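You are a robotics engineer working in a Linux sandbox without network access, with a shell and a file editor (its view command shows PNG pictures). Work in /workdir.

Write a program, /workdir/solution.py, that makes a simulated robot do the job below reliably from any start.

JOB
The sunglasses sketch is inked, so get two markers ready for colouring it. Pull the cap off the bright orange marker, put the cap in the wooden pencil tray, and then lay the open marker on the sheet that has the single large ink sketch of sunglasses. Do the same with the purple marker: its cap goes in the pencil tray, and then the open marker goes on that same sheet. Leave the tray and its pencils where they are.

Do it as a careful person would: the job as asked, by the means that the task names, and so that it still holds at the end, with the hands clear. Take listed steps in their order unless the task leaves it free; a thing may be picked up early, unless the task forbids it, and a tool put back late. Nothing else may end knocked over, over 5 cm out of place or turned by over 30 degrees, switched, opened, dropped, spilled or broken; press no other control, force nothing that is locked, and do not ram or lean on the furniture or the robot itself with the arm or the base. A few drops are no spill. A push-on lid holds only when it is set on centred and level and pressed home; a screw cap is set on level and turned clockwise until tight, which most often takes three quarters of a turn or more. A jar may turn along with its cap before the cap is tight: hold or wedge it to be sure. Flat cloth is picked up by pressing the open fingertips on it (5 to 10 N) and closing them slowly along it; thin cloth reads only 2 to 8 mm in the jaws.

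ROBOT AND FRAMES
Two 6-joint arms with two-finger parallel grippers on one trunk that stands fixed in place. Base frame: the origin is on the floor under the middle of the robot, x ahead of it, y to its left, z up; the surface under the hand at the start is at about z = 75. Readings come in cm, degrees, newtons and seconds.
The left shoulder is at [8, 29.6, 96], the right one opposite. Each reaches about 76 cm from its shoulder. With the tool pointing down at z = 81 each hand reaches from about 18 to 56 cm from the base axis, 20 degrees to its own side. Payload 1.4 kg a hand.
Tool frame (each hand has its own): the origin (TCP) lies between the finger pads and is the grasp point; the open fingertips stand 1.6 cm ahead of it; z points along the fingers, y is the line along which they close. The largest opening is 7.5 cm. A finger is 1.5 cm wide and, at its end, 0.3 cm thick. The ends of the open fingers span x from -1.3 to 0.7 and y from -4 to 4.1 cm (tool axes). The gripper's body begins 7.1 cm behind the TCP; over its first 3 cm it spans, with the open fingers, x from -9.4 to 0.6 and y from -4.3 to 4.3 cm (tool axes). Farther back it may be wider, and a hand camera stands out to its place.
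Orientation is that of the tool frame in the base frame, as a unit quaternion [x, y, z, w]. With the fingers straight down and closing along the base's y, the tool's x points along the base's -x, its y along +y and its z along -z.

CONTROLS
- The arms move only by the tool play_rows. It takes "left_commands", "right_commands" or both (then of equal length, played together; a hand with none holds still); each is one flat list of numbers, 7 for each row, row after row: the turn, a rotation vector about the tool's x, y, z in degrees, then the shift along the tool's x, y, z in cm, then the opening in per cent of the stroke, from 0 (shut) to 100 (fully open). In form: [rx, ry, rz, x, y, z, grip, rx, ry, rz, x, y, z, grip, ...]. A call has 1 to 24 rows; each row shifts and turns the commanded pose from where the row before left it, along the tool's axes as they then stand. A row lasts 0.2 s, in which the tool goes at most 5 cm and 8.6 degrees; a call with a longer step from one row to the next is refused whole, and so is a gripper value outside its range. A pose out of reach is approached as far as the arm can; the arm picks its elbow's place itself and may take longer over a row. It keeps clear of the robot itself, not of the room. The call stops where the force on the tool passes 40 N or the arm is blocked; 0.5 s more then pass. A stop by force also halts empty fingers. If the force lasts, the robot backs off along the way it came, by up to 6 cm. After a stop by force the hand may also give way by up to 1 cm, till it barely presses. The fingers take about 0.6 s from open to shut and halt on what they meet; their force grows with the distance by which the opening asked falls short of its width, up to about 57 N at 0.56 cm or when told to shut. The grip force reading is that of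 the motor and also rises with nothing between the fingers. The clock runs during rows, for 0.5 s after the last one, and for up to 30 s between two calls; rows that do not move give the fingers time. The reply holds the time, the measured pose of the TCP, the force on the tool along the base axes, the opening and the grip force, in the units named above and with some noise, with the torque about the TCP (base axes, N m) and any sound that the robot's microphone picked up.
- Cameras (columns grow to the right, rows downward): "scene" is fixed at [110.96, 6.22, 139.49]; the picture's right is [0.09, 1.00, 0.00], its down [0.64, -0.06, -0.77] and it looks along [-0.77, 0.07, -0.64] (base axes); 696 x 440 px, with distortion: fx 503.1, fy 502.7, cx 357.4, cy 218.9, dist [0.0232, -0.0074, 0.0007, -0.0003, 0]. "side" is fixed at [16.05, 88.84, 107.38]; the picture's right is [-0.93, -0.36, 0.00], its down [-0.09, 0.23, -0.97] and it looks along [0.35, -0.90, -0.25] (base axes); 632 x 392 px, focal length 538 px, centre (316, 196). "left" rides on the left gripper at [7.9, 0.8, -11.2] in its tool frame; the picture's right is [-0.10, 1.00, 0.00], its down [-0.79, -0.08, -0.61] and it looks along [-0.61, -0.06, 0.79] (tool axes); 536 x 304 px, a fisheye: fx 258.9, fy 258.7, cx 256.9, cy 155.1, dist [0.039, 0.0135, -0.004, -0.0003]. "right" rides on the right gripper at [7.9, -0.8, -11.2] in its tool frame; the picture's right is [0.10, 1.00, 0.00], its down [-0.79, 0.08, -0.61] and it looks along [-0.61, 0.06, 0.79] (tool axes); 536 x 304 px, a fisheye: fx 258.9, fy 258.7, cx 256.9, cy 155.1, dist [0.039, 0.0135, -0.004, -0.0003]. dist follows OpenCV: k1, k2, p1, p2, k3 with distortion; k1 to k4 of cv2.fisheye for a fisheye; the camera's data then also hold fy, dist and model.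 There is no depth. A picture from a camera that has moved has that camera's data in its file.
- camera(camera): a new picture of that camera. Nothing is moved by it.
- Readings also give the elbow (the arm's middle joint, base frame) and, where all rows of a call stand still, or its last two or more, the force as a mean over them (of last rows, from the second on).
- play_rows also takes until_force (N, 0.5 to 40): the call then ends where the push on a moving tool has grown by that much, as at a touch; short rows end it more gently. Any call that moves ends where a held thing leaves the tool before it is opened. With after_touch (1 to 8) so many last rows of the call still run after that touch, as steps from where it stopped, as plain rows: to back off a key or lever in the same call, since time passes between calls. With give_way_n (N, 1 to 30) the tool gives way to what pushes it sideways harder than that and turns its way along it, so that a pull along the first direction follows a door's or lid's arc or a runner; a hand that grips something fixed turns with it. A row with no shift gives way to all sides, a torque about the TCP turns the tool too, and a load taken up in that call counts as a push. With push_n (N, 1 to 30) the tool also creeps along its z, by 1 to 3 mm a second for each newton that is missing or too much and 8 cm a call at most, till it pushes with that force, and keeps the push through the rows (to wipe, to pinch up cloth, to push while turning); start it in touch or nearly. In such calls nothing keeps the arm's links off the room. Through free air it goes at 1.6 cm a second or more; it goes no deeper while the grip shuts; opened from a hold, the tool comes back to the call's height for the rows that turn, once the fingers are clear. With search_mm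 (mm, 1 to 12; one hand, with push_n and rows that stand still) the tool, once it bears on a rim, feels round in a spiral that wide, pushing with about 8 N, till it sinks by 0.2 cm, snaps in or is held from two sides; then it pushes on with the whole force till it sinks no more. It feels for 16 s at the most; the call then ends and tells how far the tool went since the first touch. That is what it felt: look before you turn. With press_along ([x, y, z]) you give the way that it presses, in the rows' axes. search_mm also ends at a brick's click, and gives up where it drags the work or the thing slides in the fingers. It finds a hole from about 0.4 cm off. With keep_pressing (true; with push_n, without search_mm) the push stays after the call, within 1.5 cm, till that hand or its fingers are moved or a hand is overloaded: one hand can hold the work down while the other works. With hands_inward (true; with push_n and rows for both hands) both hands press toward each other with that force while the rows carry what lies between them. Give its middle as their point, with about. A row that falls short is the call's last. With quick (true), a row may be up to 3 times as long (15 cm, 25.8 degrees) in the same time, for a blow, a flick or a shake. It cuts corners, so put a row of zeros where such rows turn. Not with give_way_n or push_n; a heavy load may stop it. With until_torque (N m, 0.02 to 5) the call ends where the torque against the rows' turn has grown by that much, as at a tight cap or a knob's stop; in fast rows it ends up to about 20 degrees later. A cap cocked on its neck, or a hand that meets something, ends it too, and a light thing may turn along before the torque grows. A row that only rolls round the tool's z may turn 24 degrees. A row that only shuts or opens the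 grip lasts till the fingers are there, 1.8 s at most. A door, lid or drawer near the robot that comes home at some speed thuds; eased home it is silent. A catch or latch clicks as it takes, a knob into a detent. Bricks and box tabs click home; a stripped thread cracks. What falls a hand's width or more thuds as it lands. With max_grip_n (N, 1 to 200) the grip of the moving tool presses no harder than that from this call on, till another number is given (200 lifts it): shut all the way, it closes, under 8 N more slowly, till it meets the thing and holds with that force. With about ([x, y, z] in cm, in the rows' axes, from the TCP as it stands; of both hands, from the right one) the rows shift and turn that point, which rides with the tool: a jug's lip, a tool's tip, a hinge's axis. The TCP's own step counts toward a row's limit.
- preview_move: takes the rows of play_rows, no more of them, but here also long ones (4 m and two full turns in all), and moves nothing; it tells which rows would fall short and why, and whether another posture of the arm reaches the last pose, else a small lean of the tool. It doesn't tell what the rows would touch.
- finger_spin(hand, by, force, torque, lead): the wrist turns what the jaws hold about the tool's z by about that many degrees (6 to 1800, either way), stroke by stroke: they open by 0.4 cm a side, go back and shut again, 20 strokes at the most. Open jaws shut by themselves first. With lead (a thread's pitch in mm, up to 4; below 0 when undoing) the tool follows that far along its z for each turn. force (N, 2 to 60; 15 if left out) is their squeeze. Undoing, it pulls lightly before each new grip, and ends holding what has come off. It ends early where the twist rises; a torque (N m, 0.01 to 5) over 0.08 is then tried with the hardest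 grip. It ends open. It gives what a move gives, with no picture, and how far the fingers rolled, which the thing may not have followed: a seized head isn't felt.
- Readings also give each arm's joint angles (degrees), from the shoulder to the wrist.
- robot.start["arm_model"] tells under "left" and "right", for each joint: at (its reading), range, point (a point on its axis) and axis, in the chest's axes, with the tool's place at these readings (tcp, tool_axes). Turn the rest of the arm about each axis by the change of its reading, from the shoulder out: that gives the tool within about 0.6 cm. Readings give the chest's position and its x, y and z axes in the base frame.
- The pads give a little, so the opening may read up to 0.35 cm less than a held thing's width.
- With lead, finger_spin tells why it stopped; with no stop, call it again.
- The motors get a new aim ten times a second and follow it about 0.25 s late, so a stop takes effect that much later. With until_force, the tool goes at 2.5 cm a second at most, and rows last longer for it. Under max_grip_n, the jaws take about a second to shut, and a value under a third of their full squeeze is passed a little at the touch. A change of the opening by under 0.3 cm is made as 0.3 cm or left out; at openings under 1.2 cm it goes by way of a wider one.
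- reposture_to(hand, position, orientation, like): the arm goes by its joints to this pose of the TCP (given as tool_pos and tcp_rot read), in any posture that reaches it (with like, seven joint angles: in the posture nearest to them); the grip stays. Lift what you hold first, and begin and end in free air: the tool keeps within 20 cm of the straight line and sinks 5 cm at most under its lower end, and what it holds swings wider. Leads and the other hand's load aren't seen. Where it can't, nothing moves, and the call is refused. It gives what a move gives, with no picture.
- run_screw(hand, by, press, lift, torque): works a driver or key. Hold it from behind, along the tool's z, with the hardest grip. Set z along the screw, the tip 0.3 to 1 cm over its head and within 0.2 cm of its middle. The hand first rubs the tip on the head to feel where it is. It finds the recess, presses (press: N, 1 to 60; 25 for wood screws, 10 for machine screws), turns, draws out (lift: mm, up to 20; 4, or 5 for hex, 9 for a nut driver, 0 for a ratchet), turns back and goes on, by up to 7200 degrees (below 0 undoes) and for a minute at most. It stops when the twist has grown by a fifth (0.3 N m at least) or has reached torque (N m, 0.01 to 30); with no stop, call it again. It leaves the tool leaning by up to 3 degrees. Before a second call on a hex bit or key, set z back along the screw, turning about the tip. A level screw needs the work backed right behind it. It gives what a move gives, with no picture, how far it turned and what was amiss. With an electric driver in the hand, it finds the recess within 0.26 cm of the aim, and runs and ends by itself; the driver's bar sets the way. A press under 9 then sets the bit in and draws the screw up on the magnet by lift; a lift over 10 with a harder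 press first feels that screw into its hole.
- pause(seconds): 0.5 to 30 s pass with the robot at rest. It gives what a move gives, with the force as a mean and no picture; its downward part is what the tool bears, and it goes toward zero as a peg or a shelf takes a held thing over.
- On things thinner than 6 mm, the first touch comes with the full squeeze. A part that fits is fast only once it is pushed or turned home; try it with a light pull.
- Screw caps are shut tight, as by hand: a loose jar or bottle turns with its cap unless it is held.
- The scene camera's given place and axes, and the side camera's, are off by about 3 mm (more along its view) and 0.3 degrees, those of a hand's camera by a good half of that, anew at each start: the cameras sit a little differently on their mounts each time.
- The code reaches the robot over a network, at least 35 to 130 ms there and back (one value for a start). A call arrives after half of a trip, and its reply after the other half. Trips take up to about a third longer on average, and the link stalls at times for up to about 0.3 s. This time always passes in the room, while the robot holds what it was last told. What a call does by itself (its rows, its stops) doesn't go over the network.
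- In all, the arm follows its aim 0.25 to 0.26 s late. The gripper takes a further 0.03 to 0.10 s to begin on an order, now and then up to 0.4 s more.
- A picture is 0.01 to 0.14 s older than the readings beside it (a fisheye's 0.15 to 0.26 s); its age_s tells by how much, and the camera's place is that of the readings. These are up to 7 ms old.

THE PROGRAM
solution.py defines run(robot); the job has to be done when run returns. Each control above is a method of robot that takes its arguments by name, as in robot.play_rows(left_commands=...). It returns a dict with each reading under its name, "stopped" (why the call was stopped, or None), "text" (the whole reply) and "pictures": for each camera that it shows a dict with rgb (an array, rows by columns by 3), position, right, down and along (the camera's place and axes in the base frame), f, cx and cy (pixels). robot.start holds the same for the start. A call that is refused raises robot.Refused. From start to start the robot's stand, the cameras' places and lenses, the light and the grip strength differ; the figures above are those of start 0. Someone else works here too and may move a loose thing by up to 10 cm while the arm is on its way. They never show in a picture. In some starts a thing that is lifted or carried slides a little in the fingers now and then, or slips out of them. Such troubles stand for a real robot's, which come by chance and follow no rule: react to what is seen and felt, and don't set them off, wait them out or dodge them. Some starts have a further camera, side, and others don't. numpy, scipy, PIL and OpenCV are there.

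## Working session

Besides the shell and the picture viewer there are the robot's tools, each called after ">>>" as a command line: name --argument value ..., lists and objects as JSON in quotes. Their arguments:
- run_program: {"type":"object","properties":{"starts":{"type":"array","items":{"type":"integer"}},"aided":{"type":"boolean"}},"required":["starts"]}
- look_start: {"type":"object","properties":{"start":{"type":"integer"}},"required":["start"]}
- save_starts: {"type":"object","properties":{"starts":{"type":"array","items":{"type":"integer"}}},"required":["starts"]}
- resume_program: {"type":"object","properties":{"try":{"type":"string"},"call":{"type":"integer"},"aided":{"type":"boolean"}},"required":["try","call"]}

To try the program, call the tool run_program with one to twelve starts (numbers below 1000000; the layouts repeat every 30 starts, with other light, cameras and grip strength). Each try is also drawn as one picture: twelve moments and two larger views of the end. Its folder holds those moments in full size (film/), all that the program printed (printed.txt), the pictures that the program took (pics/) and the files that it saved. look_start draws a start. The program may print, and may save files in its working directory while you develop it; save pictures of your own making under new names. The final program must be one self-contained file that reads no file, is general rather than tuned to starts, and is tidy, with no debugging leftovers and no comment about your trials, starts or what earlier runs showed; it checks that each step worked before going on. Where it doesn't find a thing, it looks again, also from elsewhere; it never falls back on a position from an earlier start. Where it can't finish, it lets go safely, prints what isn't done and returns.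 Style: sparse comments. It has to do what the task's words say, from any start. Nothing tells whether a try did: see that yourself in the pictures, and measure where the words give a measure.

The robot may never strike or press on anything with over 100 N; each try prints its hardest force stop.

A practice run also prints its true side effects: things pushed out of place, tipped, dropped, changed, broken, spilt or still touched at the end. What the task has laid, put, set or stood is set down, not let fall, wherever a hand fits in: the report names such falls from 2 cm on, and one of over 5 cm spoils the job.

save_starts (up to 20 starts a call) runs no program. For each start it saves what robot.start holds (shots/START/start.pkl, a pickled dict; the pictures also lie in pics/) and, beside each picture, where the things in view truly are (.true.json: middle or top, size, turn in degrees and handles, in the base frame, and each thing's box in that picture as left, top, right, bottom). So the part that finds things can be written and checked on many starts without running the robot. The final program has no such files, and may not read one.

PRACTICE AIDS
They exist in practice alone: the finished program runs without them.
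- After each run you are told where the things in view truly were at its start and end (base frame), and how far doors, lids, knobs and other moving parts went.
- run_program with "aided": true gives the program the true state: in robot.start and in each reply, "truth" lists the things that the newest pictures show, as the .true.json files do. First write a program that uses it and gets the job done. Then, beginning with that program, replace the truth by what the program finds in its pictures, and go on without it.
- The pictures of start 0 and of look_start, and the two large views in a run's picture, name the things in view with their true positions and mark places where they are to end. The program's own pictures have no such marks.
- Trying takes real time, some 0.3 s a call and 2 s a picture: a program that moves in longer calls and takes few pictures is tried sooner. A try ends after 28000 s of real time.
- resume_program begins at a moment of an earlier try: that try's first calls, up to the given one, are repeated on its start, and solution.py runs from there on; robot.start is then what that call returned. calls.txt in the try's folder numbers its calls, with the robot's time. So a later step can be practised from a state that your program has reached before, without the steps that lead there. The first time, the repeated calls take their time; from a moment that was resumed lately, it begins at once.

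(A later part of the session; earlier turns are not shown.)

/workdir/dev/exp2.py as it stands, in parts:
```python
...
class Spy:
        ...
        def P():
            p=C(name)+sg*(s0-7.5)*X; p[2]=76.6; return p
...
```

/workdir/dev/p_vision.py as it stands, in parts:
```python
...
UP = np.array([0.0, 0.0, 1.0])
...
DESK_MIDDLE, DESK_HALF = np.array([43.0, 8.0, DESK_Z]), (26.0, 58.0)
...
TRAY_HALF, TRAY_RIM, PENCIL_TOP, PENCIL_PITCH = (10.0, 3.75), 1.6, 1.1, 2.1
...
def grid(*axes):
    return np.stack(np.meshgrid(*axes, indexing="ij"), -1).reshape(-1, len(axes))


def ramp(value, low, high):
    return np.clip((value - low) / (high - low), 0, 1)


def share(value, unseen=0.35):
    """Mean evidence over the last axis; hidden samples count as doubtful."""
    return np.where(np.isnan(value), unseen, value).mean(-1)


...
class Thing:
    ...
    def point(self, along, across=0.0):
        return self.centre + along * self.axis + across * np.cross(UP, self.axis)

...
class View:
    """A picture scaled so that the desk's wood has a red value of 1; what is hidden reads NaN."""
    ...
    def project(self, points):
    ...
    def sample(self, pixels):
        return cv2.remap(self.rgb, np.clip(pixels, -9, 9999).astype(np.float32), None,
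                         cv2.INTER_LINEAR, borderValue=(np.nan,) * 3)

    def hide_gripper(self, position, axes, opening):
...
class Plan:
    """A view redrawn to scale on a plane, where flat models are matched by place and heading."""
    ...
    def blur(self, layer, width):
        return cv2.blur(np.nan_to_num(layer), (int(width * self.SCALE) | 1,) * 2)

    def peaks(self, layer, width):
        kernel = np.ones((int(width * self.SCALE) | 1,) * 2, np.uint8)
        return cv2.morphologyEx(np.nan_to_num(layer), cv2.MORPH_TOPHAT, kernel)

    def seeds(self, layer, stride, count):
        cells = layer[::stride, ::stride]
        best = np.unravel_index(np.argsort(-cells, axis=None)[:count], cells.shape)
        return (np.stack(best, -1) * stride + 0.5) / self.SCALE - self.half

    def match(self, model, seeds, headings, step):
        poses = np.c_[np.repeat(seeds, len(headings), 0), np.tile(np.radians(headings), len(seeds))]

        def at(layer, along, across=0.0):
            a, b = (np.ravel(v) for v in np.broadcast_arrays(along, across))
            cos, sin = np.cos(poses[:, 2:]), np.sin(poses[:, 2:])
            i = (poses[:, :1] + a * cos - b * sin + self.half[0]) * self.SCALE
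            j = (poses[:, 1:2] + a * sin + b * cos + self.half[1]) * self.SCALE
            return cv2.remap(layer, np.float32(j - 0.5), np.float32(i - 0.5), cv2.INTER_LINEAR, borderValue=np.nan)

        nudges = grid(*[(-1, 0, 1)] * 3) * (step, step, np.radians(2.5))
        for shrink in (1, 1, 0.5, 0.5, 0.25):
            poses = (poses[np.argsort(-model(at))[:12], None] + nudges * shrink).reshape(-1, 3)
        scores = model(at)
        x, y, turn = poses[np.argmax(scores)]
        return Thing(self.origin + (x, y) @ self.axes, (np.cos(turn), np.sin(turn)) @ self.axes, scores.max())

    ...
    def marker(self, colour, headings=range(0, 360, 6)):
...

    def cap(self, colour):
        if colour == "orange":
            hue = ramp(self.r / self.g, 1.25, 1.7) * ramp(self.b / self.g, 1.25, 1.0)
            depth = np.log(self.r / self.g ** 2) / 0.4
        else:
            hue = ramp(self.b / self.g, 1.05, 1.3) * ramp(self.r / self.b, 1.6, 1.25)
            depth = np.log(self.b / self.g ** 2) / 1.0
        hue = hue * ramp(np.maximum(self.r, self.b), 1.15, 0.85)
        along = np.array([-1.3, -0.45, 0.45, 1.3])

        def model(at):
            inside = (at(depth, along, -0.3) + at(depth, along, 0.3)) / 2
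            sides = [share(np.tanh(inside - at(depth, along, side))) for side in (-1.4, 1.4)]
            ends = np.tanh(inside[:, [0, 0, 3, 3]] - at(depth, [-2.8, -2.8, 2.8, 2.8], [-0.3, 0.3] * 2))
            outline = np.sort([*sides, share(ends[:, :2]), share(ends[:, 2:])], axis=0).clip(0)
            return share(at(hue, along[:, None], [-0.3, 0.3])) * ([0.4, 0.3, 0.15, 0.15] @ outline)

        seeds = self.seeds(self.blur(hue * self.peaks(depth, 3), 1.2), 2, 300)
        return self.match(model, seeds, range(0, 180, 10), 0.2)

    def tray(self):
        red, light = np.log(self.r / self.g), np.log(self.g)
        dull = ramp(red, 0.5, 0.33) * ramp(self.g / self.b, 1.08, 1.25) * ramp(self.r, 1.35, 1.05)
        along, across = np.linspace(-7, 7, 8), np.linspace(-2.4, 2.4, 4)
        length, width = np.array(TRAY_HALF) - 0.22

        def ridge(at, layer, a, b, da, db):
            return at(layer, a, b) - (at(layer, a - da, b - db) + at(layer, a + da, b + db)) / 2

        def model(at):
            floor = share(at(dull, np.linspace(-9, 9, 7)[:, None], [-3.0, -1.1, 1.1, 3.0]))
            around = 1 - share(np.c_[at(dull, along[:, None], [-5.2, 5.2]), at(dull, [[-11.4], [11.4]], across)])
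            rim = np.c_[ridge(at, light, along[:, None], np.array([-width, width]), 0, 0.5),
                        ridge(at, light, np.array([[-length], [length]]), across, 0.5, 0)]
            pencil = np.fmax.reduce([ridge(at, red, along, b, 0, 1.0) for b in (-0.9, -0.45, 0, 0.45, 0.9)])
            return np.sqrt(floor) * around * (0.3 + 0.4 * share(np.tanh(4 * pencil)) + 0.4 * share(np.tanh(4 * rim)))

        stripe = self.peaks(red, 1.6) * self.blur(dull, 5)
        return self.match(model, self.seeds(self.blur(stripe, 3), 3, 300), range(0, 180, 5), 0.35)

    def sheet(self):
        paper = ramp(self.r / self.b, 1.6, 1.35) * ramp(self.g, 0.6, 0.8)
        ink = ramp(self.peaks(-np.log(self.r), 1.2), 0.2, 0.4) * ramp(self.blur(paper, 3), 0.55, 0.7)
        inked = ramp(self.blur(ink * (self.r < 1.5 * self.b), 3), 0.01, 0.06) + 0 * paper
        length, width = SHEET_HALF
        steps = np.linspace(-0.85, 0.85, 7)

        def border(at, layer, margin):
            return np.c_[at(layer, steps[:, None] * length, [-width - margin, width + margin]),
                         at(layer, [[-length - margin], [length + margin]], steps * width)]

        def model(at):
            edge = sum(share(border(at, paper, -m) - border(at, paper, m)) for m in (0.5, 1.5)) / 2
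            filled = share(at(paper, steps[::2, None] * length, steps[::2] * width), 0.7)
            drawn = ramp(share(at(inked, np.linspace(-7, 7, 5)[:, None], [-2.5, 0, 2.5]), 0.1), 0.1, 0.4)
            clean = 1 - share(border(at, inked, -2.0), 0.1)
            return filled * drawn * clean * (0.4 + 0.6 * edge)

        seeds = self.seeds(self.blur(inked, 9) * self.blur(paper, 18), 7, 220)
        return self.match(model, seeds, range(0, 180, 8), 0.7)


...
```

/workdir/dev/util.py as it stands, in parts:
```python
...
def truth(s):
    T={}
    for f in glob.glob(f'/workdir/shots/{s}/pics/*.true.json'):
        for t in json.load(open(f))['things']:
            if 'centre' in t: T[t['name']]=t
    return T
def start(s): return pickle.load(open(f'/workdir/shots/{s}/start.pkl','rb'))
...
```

View /workdir/view/a.png

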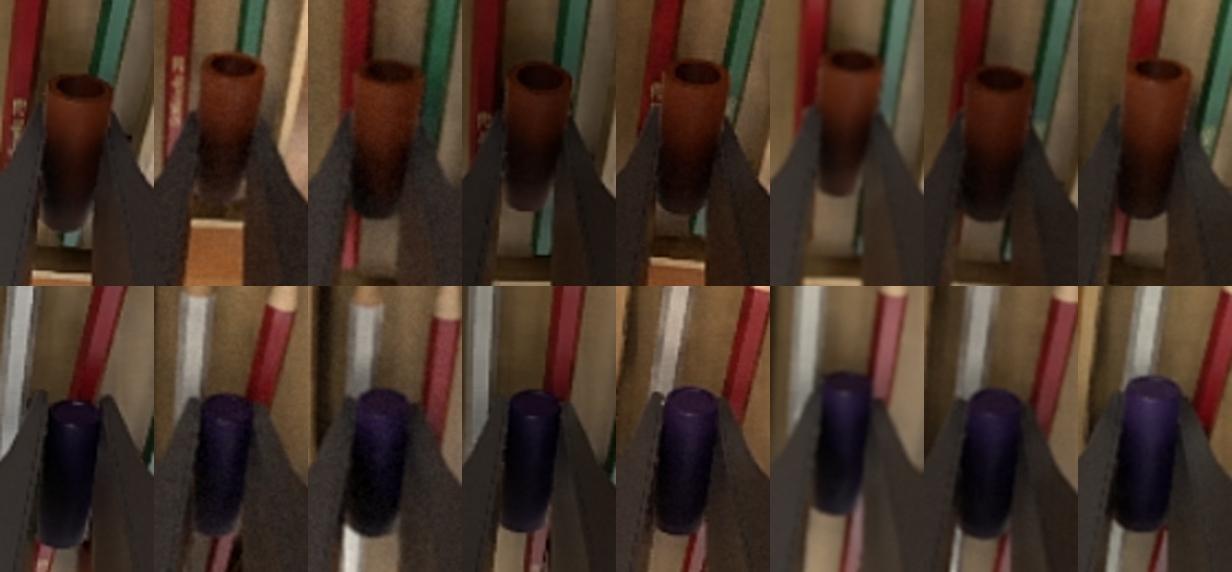

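```bash
cd /workdir && cat > dev/t8.py <<'E'
import sys,os,time,glob,pickle; sys.path.insert(0,'dev')
from p_vision import *
from util import start,truth
np.set_printoptions(precision=2,suppress=True,linewidth=170)
def load(run,n): return pickle.load(open(glob.glob(f'{run}/s{n:02d}_*.pkl')[0],'rb'))
def pose(r,h): return np.array(r[h+'_tool_pos']),Rotation.from_quat(r[h+'_tcp_rot']).as_matrix()
def show(P,k=2): return cv2.resize(np.nan_to_num(np.dstack([P.b,P.g,P.r])*150).clip(0,255).astype(np.uint8),None,fx=k,fy=k,interpolation=cv2.INTER_NEAREST)
if __name__=='__main__':
  ims=[]
  for n in (8,9,10,11,21,22,23,24):
    L=[]
    for run in sorted(glob.glob('runs/010_*')):
      d=load(run,n); p,R=pose(d['r'],'right'); v=View(d['right']); v.hide_gripper(p,R,d['r']['right_width'])
      T={t['name']:t for t in d['truth']}; c=np.array(T['pencil tray']['centre'])
      t=Plan(v,np.r_[c[:2],76.5],(24,20)).tray(); L.append([*(t.centre-c)[:2],(t.heading+90)%180-90,t.score])
    print(n,np.array(L).T)
    ims.append(show(Plan(v,np.r_[c[:2],76.5],(14,8))))
  im2=[]
  for s in sorted(int(s) for s in os.listdir('shots')):
    d=start(s);c=np.array(truth(s)['pencil tray']['centre']); v=View(d['pictures']['scene'])
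    t=Plan(v,DESK_MIDDLE+1.5*UP,DESK_HALF).tray()
    if np.linalg.norm((t.centre-c)[:2])>1.5: print(s,t.centre-c,t.score); im2.append(show(Plan(v,np.r_[c[:2],76.5],(14,8))))
  im2=(im2+[ims[0]*0]*8)[:8]
  cv2.imwrite('view/a.png',np.vstack([np.hstack(ims),np.hstack(im2)]))
E
python dev/t8.py
```

```text
8 [[ 6.69 -2.12 -2.3   0.7   3.36 -2.73 -2.12 -1.17]
 [-0.7  -0.1   0.32 -0.61  0.41 -0.01  0.41  1.01]
 [-3.12 -1.88  0.    1.88 -2.5  -0.62 -0.62 -1.25]
 [ 0.4   0.43  0.43  0.42  0.47  0.41  0.44  0.44]]
9 [[ 5.49  5.5   1.12  0.1   0.36  0.1   1.04 -3.07]
 [-0.7  -0.1   0.32 -0.44  0.59 -0.01  0.41  0.93]
 [-5.   -1.88  0.    0.62 -2.5   0.62 -3.75  0.  ]
 [ 0.39  0.42  0.4   0.39  0.44  0.38  0.41  0.41]]
10 [[ 4.81  5.42 -0.41  3.51  0.88  3.26  1.14  4.55]
 [-0.44 -0.01  0.16 -0.26  0.59 -0.01  0.32  0.59]
 [-3.12 -1.25  0.62  0.   -3.75 -1.25 -2.5  -1.88]
 [ 0.4   0.41  0.39  0.4   0.42  0.41  0.41  0.4 ]]
11 [[ 0.45  0.52  0.44  0.96  1.04  0.26  0.43  1.46]
 [-0.44 -0.19  0.5  -0.61  0.59 -0.19  0.32  1.1 ]
 [-3.12  0.    0.62  0.62 -3.12  0.62 -1.25 -3.12]
 [ 0.47  0.54  0.54  0.48  0.56  0.48  0.52  0.46]]
21 [[-0.84 -5.55  0.36 -7.86  0.36  0.45 -5.56  0.36]
 [-0.88 -0.28  0.59 -0.61  0.24 -0.19  0.5   0.66]
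 [-4.38 -1.25  2.5   1.25 -3.12  0.62  0.   -3.12]
 [ 0.36  0.47  0.38  0.44  0.52  0.36  0.46  0.47]]
22 [[-9.66 -3.24 -9.16 -0.49 -6.33 -3.67 -3.34 -3.41]
 [-0.19 -0.19  0.16 -0.28  0.5  -0.01  0.41  0.67]
 [-3.12 -1.88  3.12  1.25 -1.88  1.88 -1.25 -2.5 ]
 [ 0.36  0.43  0.37  0.41  0.46  0.38  0.42  0.42]]
23 [[-9.76 -1.96 -9.59 -3.85 -5.81 -1.86 -1.6  -1.86]
 [-0.1   0.16  0.15 -0.19  0.5   0.07  0.41  0.67]
 [-2.5   0.62  2.5   2.5  -1.88  1.88 -1.25 -3.12]
 [ 0.36  0.38  0.35  0.42  0.44  0.36  0.42  0.41]]
24 [[-0.94  1.3   0.26 -0.67  0.44  0.35  0.54  0.45]
 [-0.79 -0.28  0.68 -0.52  0.33 -0.1   0.32  0.67]
 [-3.75 -0.62  1.88  1.88 -2.5   0.   -1.88 -2.5 ]
 [ 0.44  0.65  0.59  0.58  0.79  0.52  0.68  0.63]]
9 [ 1.7  -0.24  0.7 ] 0.51016444
17 [1.89 0.05 0.7 ] 0.6179943
20 [1.6 0.5 0.7] 0.5004834
23 [-0.19 -1.76  0.7 ] 0.6767045
30 [0.69 3.35 0.7 ] 0.3960062
102 [ 5.83 -1.01  0.7 ] 0.45417473
105 [1.95 0.19 0.7 ] 0.45916376
111 [1.7 5.1 0.7] 0.38376385
113 [2.3  0.47 0.7 ] 0.60865027
114 [2.05 1.95 0.7 ] 0.36589184
115 [2.3  1.07 0.7 ] 0.62120897
```

View /workdir/view/a.png

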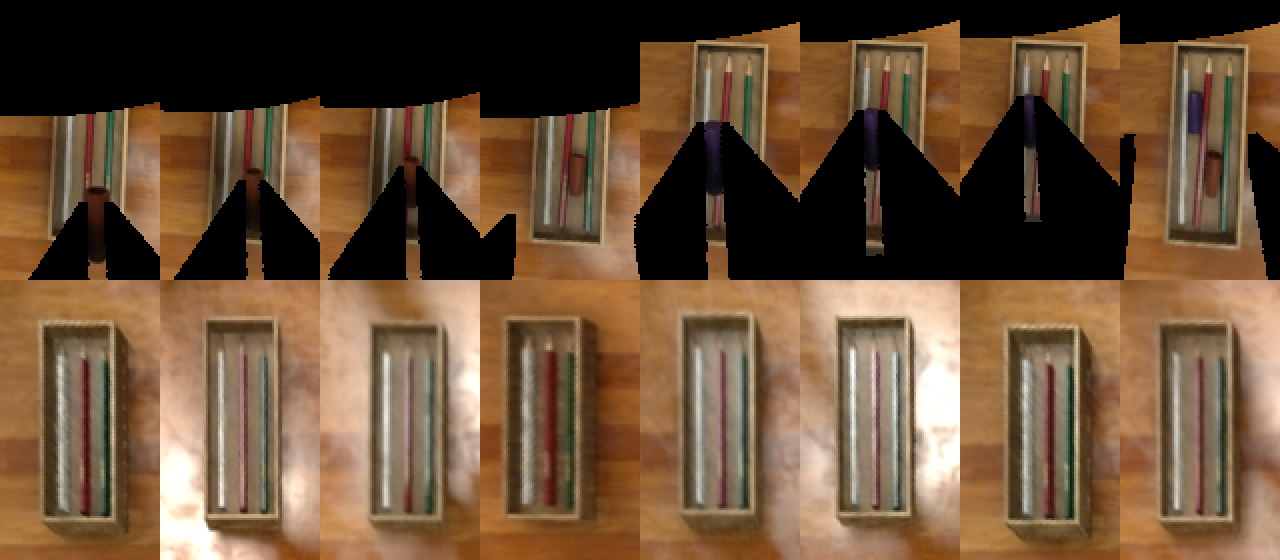

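```bash
cd /workdir && python - <<'E'
s=open('dev/p_vision.py').read()
a=s.index('    def tray(self):'); b=s.index('    def sheet(self):')
s=s[:a]+'''    def tray(self):
        red, light = np.log(self.r / self.g), np.log(self.g)
        dull = ramp(red, 0.55, 0.38) * ramp(self.g / self.b, 1.05, 1.2) * ramp(self.r, 1.35, 1.05)
        along, across = np.linspace(-8.5, 8.5, 10), np.linspace(-2.8, 2.8, 6)
        length, width = np.array(TRAY_HALF) - 0.22

        def rim(at, a, b, da, db):
            inner, top, outer = (at(light, a + k * da, b + k * db) for k in (-0.5, 0, 0.5))
            border = np.abs(top - outer) + np.abs(at(red, a, b) - at(red, a + 0.5 * da, b + 0.5 * db))
            return share(np.tanh(5 * (top - inner)) * np.tanh(6 * border) * ramp(at(red, a, b), 0.55, 0.4), 0.25)

        def model(at):
            floor = share(at(dull, along[:, None], [-2.9, -1.1, 1.1, 2.9]), 0.6)
            sides = sum(rim(at, along, k * width, 0, k) for k in (-1, 1))
            ends = sum(rim(at, k * length, across, k, 0) for k in (-1, 1))
            pencil = np.fmax.reduce([at(red, 0.8 * along, b) for b in (-0.9, -0.45, 0, 0.45, 0.9)])
            others = np.fmin.reduce([at(red, 0.8 * along, b) for b in (-2.5, -2, 2, 2.5)])
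            return floor * (0.22 * sides + 0.13 * ends + 0.3 * share(np.tanh(2.5 * (pencil - others))))

        stripe = self.peaks(red, 1.6) * self.blur(dull, 5)
        return self.match(model, self.seeds(self.blur(stripe, 3), 2, 500), range(0, 180, 4), 0.25, slide=8)

'''+s[b:]
s=s.replace('''    def match(self, model, seeds, headings, step):''','''    def match(self, model, seeds, headings, step, slide=2):''')
s=s.replace('''        for shrink in (1, 1, 0.5, 0.5, 0.25):
''','''        best = poses[np.argsort(-model(at))[:24]]
        ahead = np.c_[np.cos(best[:, 2]), np.sin(best[:, 2]), np.zeros(len(best))]
        poses = np.vstack([best + shift * ahead for shift in np.arange(-slide, slide, 0.25)])
        for shrink in (1, 1, 0.5, 0.5, 0.25):
''')
open('dev/p_vision.py','w').write(s)
E
python dev/t8.py; python dev/t4.py scene
```

```text
8 [[-0.46  0.48  4.15  1.09  0.42  3.73  0.86  1.1 ]
 [-0.25 -0.18  0.29 -0.57  0.62 -0.04  0.45  0.97]
 [-3.38 -1.88  0.    0.62 -4.    1.5  -2.12 -3.38]
 [ 0.45  0.46  0.48  0.46  0.48  0.49  0.48  0.47]]
9 [[ 4.33  0.42  0.56 -0.55  0.43  0.15 -0.24  4.04]
 [-0.48  0.1   0.3  -0.3   0.64  0.04  0.45  0.73]
 [-3.38 -0.62 -0.38  1.25 -2.75  0.62 -3.38 -1.5 ]
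 [ 0.42  0.45  0.45  0.43  0.44  0.45  0.45  0.45]]
10 [[-0.82  0.6   3.42  0.14  1.45 -0.25  0.45  0.1 ]
 [-0.16  0.1   0.23 -0.3   0.58  0.1   0.39  0.76]
 [-3.38 -1.25  0.62  1.88 -3.38  0.62 -3.38 -3.38]
 [ 0.41  0.43  0.41  0.42  0.44  0.43  0.44  0.43]]
11 [[-0.58  0.35  0.51  0.11  0.    0.19  0.51  0.26]
 [-0.39 -0.24  0.62 -0.64  0.53 -0.24  0.44  1.18]
 [-3.38  0.   -0.62  1.88 -2.12  1.25 -2.75 -3.38]
 [ 0.54  0.56  0.61  0.57  0.58  0.6   0.59  0.57]]
21 [[-1.26  0.37  0.25 -4.84  0.29  0.15  0.43  0.2 ]
 [-0.79 -0.44  0.44 -0.57  0.15 -0.3   0.22  0.65]
 [-3.38 -1.5   0.62 -0.62 -4.62 -1.25 -2.12 -2.5 ]
 [ 0.43  0.47  0.46  0.46  0.46  0.44  0.46  0.45]]
22 [[-0.96  0.29  0.27 -0.83  0.35  0.2   0.34  0.25]
 [-0.83 -0.34  0.29 -0.55  0.15  0.04  0.31  0.59]
 [-5.25 -2.5  -0.38 -0.62 -3.38  0.62 -0.62 -2.5 ]
 [ 0.41  0.43  0.41  0.41  0.46  0.43  0.45  0.42]]
23 [[-0.    0.15  0.01  0.2   0.3   0.14  0.16  0.16]
 [-0.59  0.16  0.29 -0.24  0.31 -0.09  0.38  0.59]
 [-2.75  0.62  0.25  1.25 -2.5   0.   -1.25 -1.88]
 [ 0.38  0.38  0.39  0.4   0.4   0.39  0.41  0.44]]
24 [[-0.8   0.4   0.29 -0.51  0.27  0.19  0.44  0.48]
 [-0.79 -0.24  0.69 -0.57  0.26 -0.18  0.25  0.63]
 [-2.75  0.    0.62  1.25 -3.38  0.62 -1.25 -2.12]
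 [ 0.72  0.74  0.82  0.74  0.82  0.79  0.79  0.77]]
23 [-0.25 -1.64  0.7 ] 0.70540386
o 0.06s 59 mean [-0.68 -0.12 -0.44] sd [0.45 0.5  0.59] scores [0.76 0.81 0.82 0.83] 0.94 BAD [[-2.0, 0.3, 0.0, 0.96, 101.0]]
p 0.06s 60 mean [-0.5  -0.01  0.25] sd [0.51 0.5  0.68] scores [0.91 0.94 0.94 0.94] 0.96 BAD []
t 0.20s 60 mean [-0.11  0.03  0.23] sd [0.42 0.48 0.44] scores [0.51 0.56 0.59 0.59] 0.84 BAD []
s 0.07s 60 mean [-0.11 -0.06  0.43] sd [0.5  0.47 0.43] scores [0.6  0.62 0.69 0.7 ] 0.92 BAD []
oc 0.05s 19 mean [0.11 0.13 2.3 ] sd [ 0.54  0.71 11.66] scores [0.89 0.92 0.92 0.94] 0.99 BAD [[10.32, -36.22, -27.5, 1.0, 101.0], [11.42, -35.42, -28.12, 1.0, 28.0], [11.47, -36.95, -32.5, 1.0, 21.0]]
pc 0.06s 51 mean [-0.52  0.01  2.54] sd [0.57 0.44 3.97] scores [0.84 0.85 0.86 0.86] 0.92 BAD [[12.9, 0.09, -4.38, 0.96, 108.0], [12.3, -0.4, -1.88, 0.96, 7.0], [12.9, 1.5, -4.38, 0.96, 114.0]]
```

```bash
cd /workdir && cat > dev/t9.py <<'E'
import sys; sys.path.insert(0,'dev')
from t8 import *
D={}; ims=[]
for s in sorted(int(s) for s in os.listdir('shots')):
  d=start(s);T=truth(s)
  for cam in('scene','left','right'):
    v=View(d['pictures'][cam])
    if cam!='scene': v.hide_gripper(*pose(d,cam),7.5)
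    row=[]
    for col,n,h in(('orange','carrot orange marker',0),('purple','grape purple marker',180)):
      m=Plan(v,np.array(T[n]['centre']),(16,10)).marker(col,range(h-10,h+11,5))
      if m.score<.8: continue
      for k,st in(('cap',(5.8,6.4,7.0)),('bar',(-6,-5,0,1))):
        c=v.sample(v.project(np.array([[m.point(a) for a in st]])))[0].mean(0)
        if np.isfinite(c).all(): D.setdefault((col,k,cam=='scene'),[]).append([*c,c[0]/c[1],c[2]/c[1]])
      if cam=='scene': row.append(show(Plan(v,m.point(5),(5,2.5)),3))
    if cam=='scene' and len(row)==2:
      n=[k for k in T if 'black felt' in k and 'cap' in k][0]
      ims.append(np.vstack(row+[show(Plan(v,np.array(T[n]['centre']),(4,2.5)),3)]))
for k,v in sorted(D.items()): print(k,len(v),*[np.percentile(v,q,axis=0) for q in(0,10,50,90,100)],sep='\n   ')
cv2.imwrite('view/a.png',np.vstack([np.hstack(ims[i:i+18]) for i in(0,18)]))
E
python dev/t9.py
```

```text
Traceback (most recent call last):
  File "/workdir/dev/t9.py", line 18, in <module>
    n=[k for k in T if 'black felt' in k and 'cap' in k][0]
      ~~~~~~~~~~~~~~~~~~~~~~~~~~~~~~~~~~~~~~~~~~~~~~~~~~^^^
IndexError: list index out of range
```

View /workdir/view/a.png

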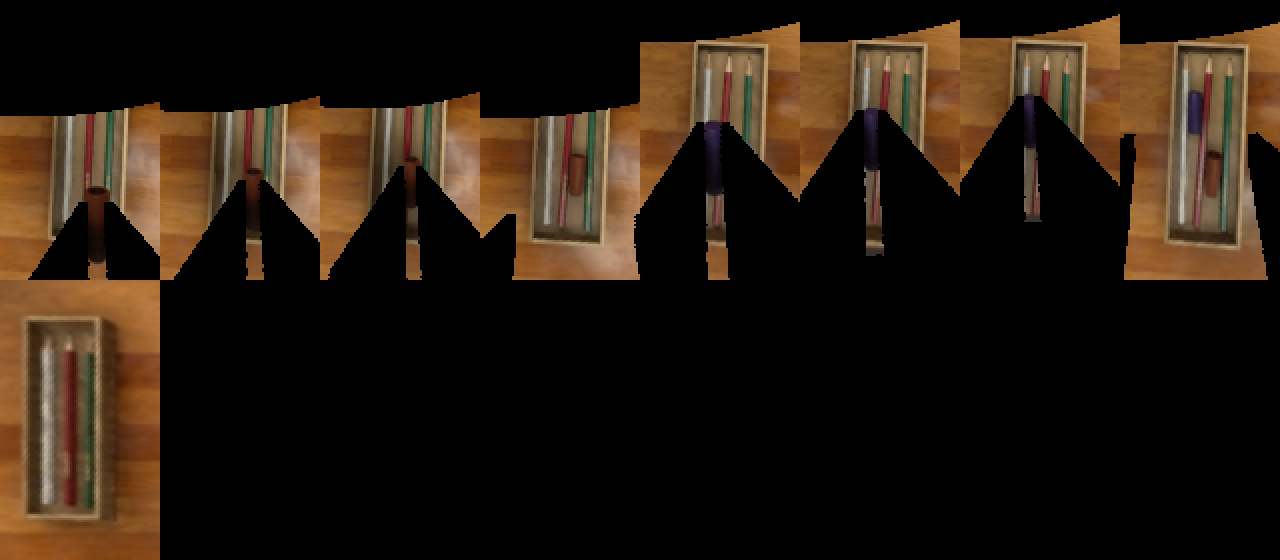

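```bash
cd /workdir && python -c "
import sys; sys.path.insert(0,'dev')
from util import *
for k,v in truth(0).items(): print(k,v['centre'],v.get('size'))" | awk '{print}' | head -60; sed -i "s/      n=\[k for k in T if 'black felt' in k and 'cap' in k\]\[0\]/      T['k']={'centre':np.array(T['pencil tray']['centre'])+[20.6,-13,0]}; n='k'/" dev/t9.py; python dev/t9.py
```

```text
carrot orange marker [46.5, 16.0, 75.8] [1.5, 1.5, 15.0]
sunglasses sketch [43.0, 35.0, 75.0] None
grape purple marker [32.5, 7.0, 75.8] [1.5, 1.5, 15.0]
carrot orange marker cap [52.9, 16.0, 75.8] [1.5, 1.5, 3.9]
grape purple marker cap [26.1, 7.0, 75.8] [1.5, 1.5, 3.9]
white 2H pencil [42.7, -10.1, 75.7] [0.8, 0.7, 17.4]
pencil tray [43.0, -8.0, 75.8] [7.5, 20.0, 1.6]
red 2B pencil [42.9, -8.0, 75.7] [0.8, 0.7, 17.4]
green HB pencil [43.1, -5.9, 75.7] [0.8, 0.7, 17.4]
('orange', 'bar', False)
   71
   [1.43 0.76 0.38 1.64 0.5 ]
   [1.57 0.82 0.42 1.74 0.52]
   [1.68 0.9  0.49 1.88 0.55]
   [1.79 0.98 0.57 1.99 0.58]
   [1.84 1.06 0.65 2.11 0.62]
('orange', 'bar', True)
   59
   [1.5  0.78 0.4  1.63 0.48]
   [1.58 0.83 0.42 1.78 0.5 ]
   [1.69 0.87 0.49 1.91 0.55]
   [1.79 0.97 0.58 2.03 0.6 ]
   [1.86 0.99 0.61 2.05 0.67]
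('orange', 'cap', False)
   53
   [0.77 0.41 0.26 1.54 0.61]
   [0.79 0.43 0.28 1.7  0.63]
   [0.86 0.47 0.32 1.81 0.67]
   [0.92 0.54 0.37 1.91 0.71]
   [0.98 0.57 0.42 2.03 0.75]
('orange', 'cap', True)
   59
   [0.71 0.35 0.19 1.48 0.54]
   [0.75 0.4  0.25 1.59 0.63]
   [0.85 0.48 0.34 1.76 0.71]
   [0.95 0.58 0.45 1.91 0.8 ]
   [1.07 0.72 0.61 2.09 0.84]
('purple', 'bar', False)
   109
   [0.74 0.44 0.85 1.4  1.88]
   [0.76 0.49 1.   1.48 1.95]
   [0.8  0.52 1.1  1.53 2.1 ]
   [0.86 0.58 1.2  1.59 2.19]
   [0.9  0.6  1.28 1.8  2.5 ]
('purple', 'bar', True)
   60
   [0.61 0.37 0.78 1.4  1.86]
   [0.68 0.42 0.89 1.45 1.94]
   [0.77 0.51 1.06 1.53 2.09]
   [0.87 0.6  1.19 1.6  2.2 ]
   [0.9  0.63 1.28 1.71 2.28]
('purple', 'cap', False)
   80
   [0.32 0.22 0.36 1.16 1.18]
   [0.37 0.26 0.46 1.25 1.54]
   [0.45 0.33 0.55 1.34 1.64]
   [0.48 0.38 0.6  1.45 1.8 ]
   [0.53 0.41 0.66 1.73 2.27]
('purple', 'cap', True)
   60
   [0.27 0.17 0.32 1.12 1.35]
   [0.29 0.19 0.38 1.24 1.49]
   [0.38 0.28 0.46 1.36 1.68]
   [0.5  0.39 0.59 1.53 2.01]
   [0.61 0.54 0.74 1.68 2.17]
```

View /workdir/view/a.png

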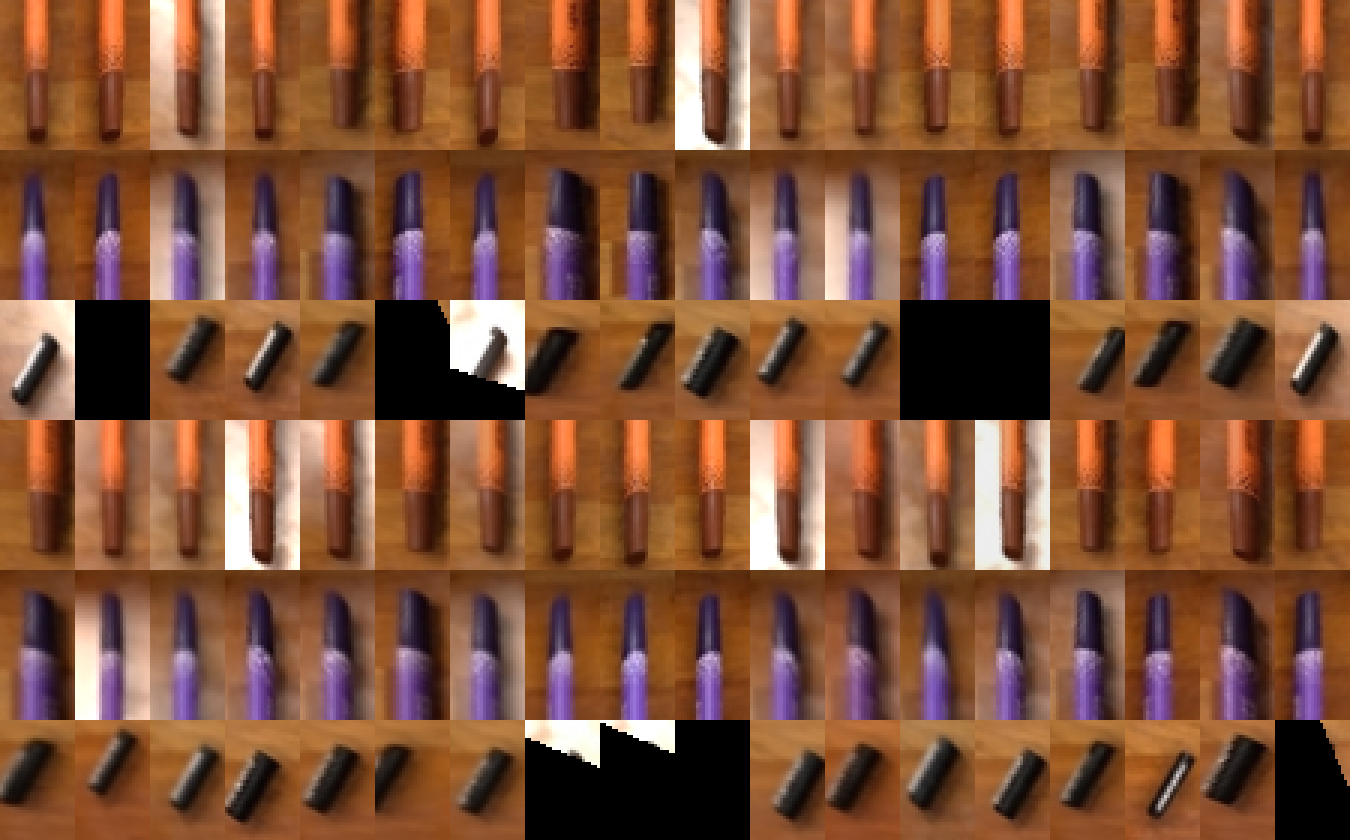

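```bash
cd /workdir && cat > dev/t10.py <<'E'
import sys; sys.path.insert(0,'dev')
from t8 import *
pos={'orange':[],'purple':[]};neg=[]
rng=np.random.default_rng(0)
for s in sorted(int(s) for s in os.listdir('shots')):
  d=start(s);T=truth(s)
  for cam in('scene','left','right'):
    v=View(d['pictures'][cam])
    if cam!='scene': v.hide_gripper(*pose(d,cam),7.5)
    for col,n,h in(('orange','carrot orange marker',0),('purple','grape purple marker',180)):
      m=Plan(v,np.array(T[n]['centre']),(16,10)).marker(col,range(h-10,h+11,5))
      if m.score<.85: continue
      c=v.sample(v.project(np.array([[m.point(a,b) for a in(5.9,6.4,7,7.5) for b in(-.4,-.2,0,.2,.4)]])))[0]
      pos[col].append(c)
    P=Plan(v,np.array([44,8,75.]),(21,50)); c=np.dstack([P.r,P.g,P.b]).reshape(-1,3); neg.append(c[rng.integers(0,len(c),5000)])
def feat(c):
    c=c[np.isfinite(c).all(1)]; r,g,b=c.T; return np.log(r/g),np.log(g/b),np.log(g)
ims=[]
for i,j,ri,rj in((0,1,(-.3,1.5),(-1.5,1.5)),(0,2,(-.3,1.5),(-3,.6)),(1,2,(-1.5,1.5),(-3,.6))):
    im=np.zeros((450,450,3))
    for ch,c in((1,neg),(2,pos['orange']),(0,pos['purple'])):
        f=feat(np.vstack(c)); H=np.histogram2d(f[j],f[i],150,[rj,ri])[0]; im[...,ch]=cv2.resize(np.log1p(H)/np.log1p(H.max()),(450,450),interpolation=0)**.6
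    ims.append((im*255).astype(np.uint8))
cv2.imwrite('view/a.png',np.hstack(ims))
for k in pos: f=np.array(feat(np.vstack(pos[k]))); print(k,np.percentile(f,[2,10,50,90,98],axis=1).T, np.percentile(f[0]-f[1],[2,10,50,90,98]))
f=np.array(feat(np.vstack(neg))); f=f[:,f[0]>.3]; print(np.percentile(f,[2,10,50,90,98],axis=1).T,np.percentile(f[0]-f[1],[2,10,50,90,98]))
E
python dev/t10.py
```

```text
orange [[ 0.42  0.49  0.62  0.74  0.82]
 [ 0.2   0.3   0.47  0.66  0.81]
 [-1.3  -1.09 -0.82 -0.59 -0.41]] [-0.16  0.02  0.17  0.24  0.27]
purple [[ 0.15  0.2   0.35  0.57  0.69]
 [-0.79 -0.7  -0.53 -0.28  0.09]
 [-2.17 -1.79 -1.24 -0.83 -0.63]] [0.36 0.53 0.87 1.2  1.39]
[[ 0.32  0.38  0.49  0.63  0.72]
 [ 0.23  0.44  0.75  1.02  1.22]
 [-1.11 -0.84 -0.47 -0.22 -0.11]] [-0.6  -0.45 -0.26 -0.01  0.15]
```

View /workdir/view/a.png

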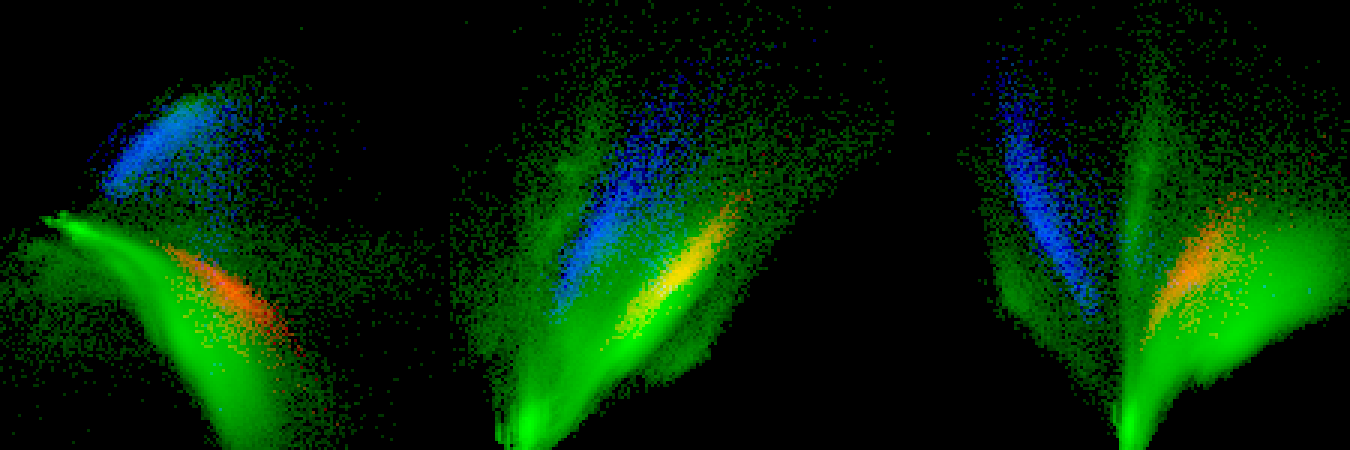

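```bash
cd /workdir && python - <<'E'
s=open('dev/p_vision.py').read()
a=s.index('    def cap(self, colour):'); b=s.index('    def tray(self):')
s=s[:a]+'''    def cap(self, colour):
        magenta = np.log(self.r * self.b / self.g ** 2)
        if colour == "orange":
            hue = (ramp(self.r / self.g, 1.35, 1.6) * ramp(magenta, -0.1, 0.08) * ramp(magenta, 0.55, 0.4)
                   * ramp(self.r, 1.25, 1.05))
        else:
            hue = ramp(self.b / self.g, 1.1, 1.35) * ramp(self.r / self.b, 1.3, 1.1) * ramp(self.b, 0.95, 0.7)
        depth = magenta - np.log(self.g) + 0.5 * hue
        along, across = np.array([-1.45, -0.5, 0.5, 1.45]), np.array([-0.35, 0.35])

        def model(at):
            sides = [at(depth, along, 0.4 * k) - at(depth, along, 1.2 * k) for k in (-1, 1)]
            ends = [at(depth, 1.5 * k, across) - at(depth, 2.8 * k, across) for k in (-1, 1)]
            outline = np.sort([share(np.tanh(step)) for step in sides + ends], axis=0).clip(0)
            return share(at(hue, along[:, None], across)) * ([0.35, 0.25, 0.2, 0.2] @ outline)

        seeds = self.seeds(self.blur(hue * self.peaks(depth, 3), 1.2), 2, 300)
        return self.match(model, seeds, range(0, 180, 10), 0.2)

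'''+s[b:]
open('dev/p_vision.py','w').write(s)
E
cat > dev/t11.py <<'E'
import sys; sys.path.insert(0,'dev')
from t8 import *
for n,cam,col in ((11,'right','orange'),(24,'right','orange'),(24,'right','purple'),(26,'scene','orange'),(26,'scene','purple')):
    L=[]
    for run in sorted(glob.glob('runs/010_*')):
      d=load(run,n); p,R=pose(d['r'],'right'); v=View(d[cam])
      if cam=='right': v.hide_gripper(p,R,d['r']['right_width'])
      T={t['name']:t for t in d['truth']}; c=np.array(T[('carrot orange' if col=='orange' else 'grape purple')+' marker cap']['centre'])
      t=Plan(v,DESK_MIDDLE+1.2*UP,DESK_HALF).cap(col); L.append([*(t.centre-c)[:2],(t.heading+90)%180-90,t.score])
    print(n,cam,col,'\n',np.array(L).T)
# strongest false hit with the true cap painted out
for cam in('scene','left','right'):
  for col,n in(('orange','carrot orange marker cap'),('purple','grape purple marker cap')):
    L=[]
    for s in sorted(int(s) for s in os.listdir('shots')):
        d=start(s);c=np.array(truth(s)[n]['centre']); v=View(d['pictures'][cam])
        if cam!='scene': v.hide_gripper(*pose(d,cam),7.5)
        w=4 if cam=='scene' else 7
        cv2.fillConvexPoly(v.rgb,cv2.convexHull(v.project(c+grid((-w,w),(-w,w),(0,))).astype(np.int32)),(np.nan,)*3)
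        t=Plan(v,DESK_MIDDLE+.75*UP,DESK_HALF).cap(col); L.append([t.score,*(t.centre-c)[:2],s])
    print(cam,col,np.array(sorted(L)[::-1][:5]).round(2).tolist())
E
python dev/t11.py; python dev/t4.py scene | tail -2
```

```text
11 right orange 
 [[ -0.75   0.7   -0.15  -0.4    0.7   -0.05   0.28   0.85]
 [ -0.6   -0.34   0.25  -0.5    0.3   -0.35   0.37   0.9 ]
 [  0.    -4.38  -3.75   3.75   0.     0.   -16.88   0.  ]
 [  0.92   0.76   0.8    0.81   0.74   0.79   0.77   0.71]]
24 right orange 
 [[ -0.71   0.     0.2   -0.55   0.05  -0.05   0.35   0.3 ]
 [ -0.93  -0.3    0.8   -0.55  -0.05  -0.1    0.16   0.54]
 [ -4.38  -7.5   -1.88   0.     0.    -1.88 -16.25  -6.25]
 [  0.89   0.89   0.86   0.9    0.9    0.86   0.89   0.91]]
24 right purple 
 [[-0.58  0.8   0.25 -0.45  0.55  0.45  0.3   0.6 ]
 [-0.63 -0.2   0.6  -0.45  0.4  -0.1   0.4   1.  ]
 [-2.5   1.88  0.    0.   -6.25  1.88 -1.88 -1.88]
 [ 0.98  0.99  0.98  0.99  0.98  0.98  0.98  0.98]]
26 scene orange 
 [[ -0.15   0.14   0.65  -0.56   0.35  17.23   2.75   0.45]
 [  0.2    0.01  -0.21  -0.16  -0.35 -13.42  -0.61  -0.1 ]
 [  1.88 -13.75  13.75   8.12   0.   -29.38 -13.75  -1.88]
 [  0.75   0.88   0.54   0.74   0.82   0.52   0.56   0.71]]
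26 scene purple 
 [[ 0.1  -0.15  0.1  -0.55  0.6  10.3   1.14  0.09]
 [ 0.15  0.25  0.05  0.   -0.35 41.5  41.89 -0.06]
 [ 0.   -0.62 -0.62  0.   -4.38 -2.5  13.75  4.38]
 [ 0.97  0.94  0.91  0.98  0.94  0.87  0.66  0.95]]
scene orange [[0.72, 11.8, -36.6, 17.0], [0.68, 10.65, -36.7, 34.0], [0.62, 11.82, -36.6, 110.0], [0.58, 11.1, -37.12, 29.0], [0.58, 11.4, -35.5, 114.0]]
scene purple [[0.96, 12.8, 1.44, 114.0], [0.9, 12.3, -0.55, 7.0], [0.89, 12.0, 0.46, 16.0], [0.88, 12.75, -0.0, 108.0], [0.87, 11.65, -0.1, 34.0]]
left orange [[0.65, -9.36, -22.21, 34.0], [0.64, -5.02, -21.47, 8.0], [0.63, -18.9, -21.94, 15.0], [0.63, -6.61, -25.03, 32.0], [0.62, -9.75, -22.86, 37.0]]
left purple [[0.79, 15.9, -3.3, 31.0], [0.73, 12.05, 0.3, 119.0], [0.67, 11.65, 0.35, 7.0], [0.64, 11.95, 1.35, 29.0], [0.63, 11.55, 0.9, 37.0]]
right orange [[0.54, 4.84, 47.46, 1.0], [0.53, -8.4, -28.85, 6.0], [0.51, -3.25, -26.15, 19.0], [0.48, -13.85, -23.35, 116.0], [0.48, -2.1, -24.7, 37.0]]
right purple [[0.57, 13.1, -1.64, 19.0], [0.42, 13.35, -0.15, 114.0], [0.39, 13.91, 1.01, 116.0], [0.39, 13.7, -0.1, 6.0], [0.39, 12.5, 0.39, 103.0]]
oc 0.06s 59 mean [-0.16 -0.03 -0.53] sd [0.42 0.41 3.71] scores [0.5  0.66 0.66 0.68] 0.8 BAD [[11.8, -36.6, -33.12, 0.72, 17.0]]
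pc 0.07s 54 mean [-0.44 -0.05  1.67] sd [0.53 0.47 4.15] scores [0.62 0.64 0.65 0.66] 0.84 BAD [[12.8, 1.46, -3.75, 0.96, 114.0], [12.0, 0.46, -4.38, 0.89, 16.0], [11.65, -0.1, -1.88, 0.87, 34.0]]
```

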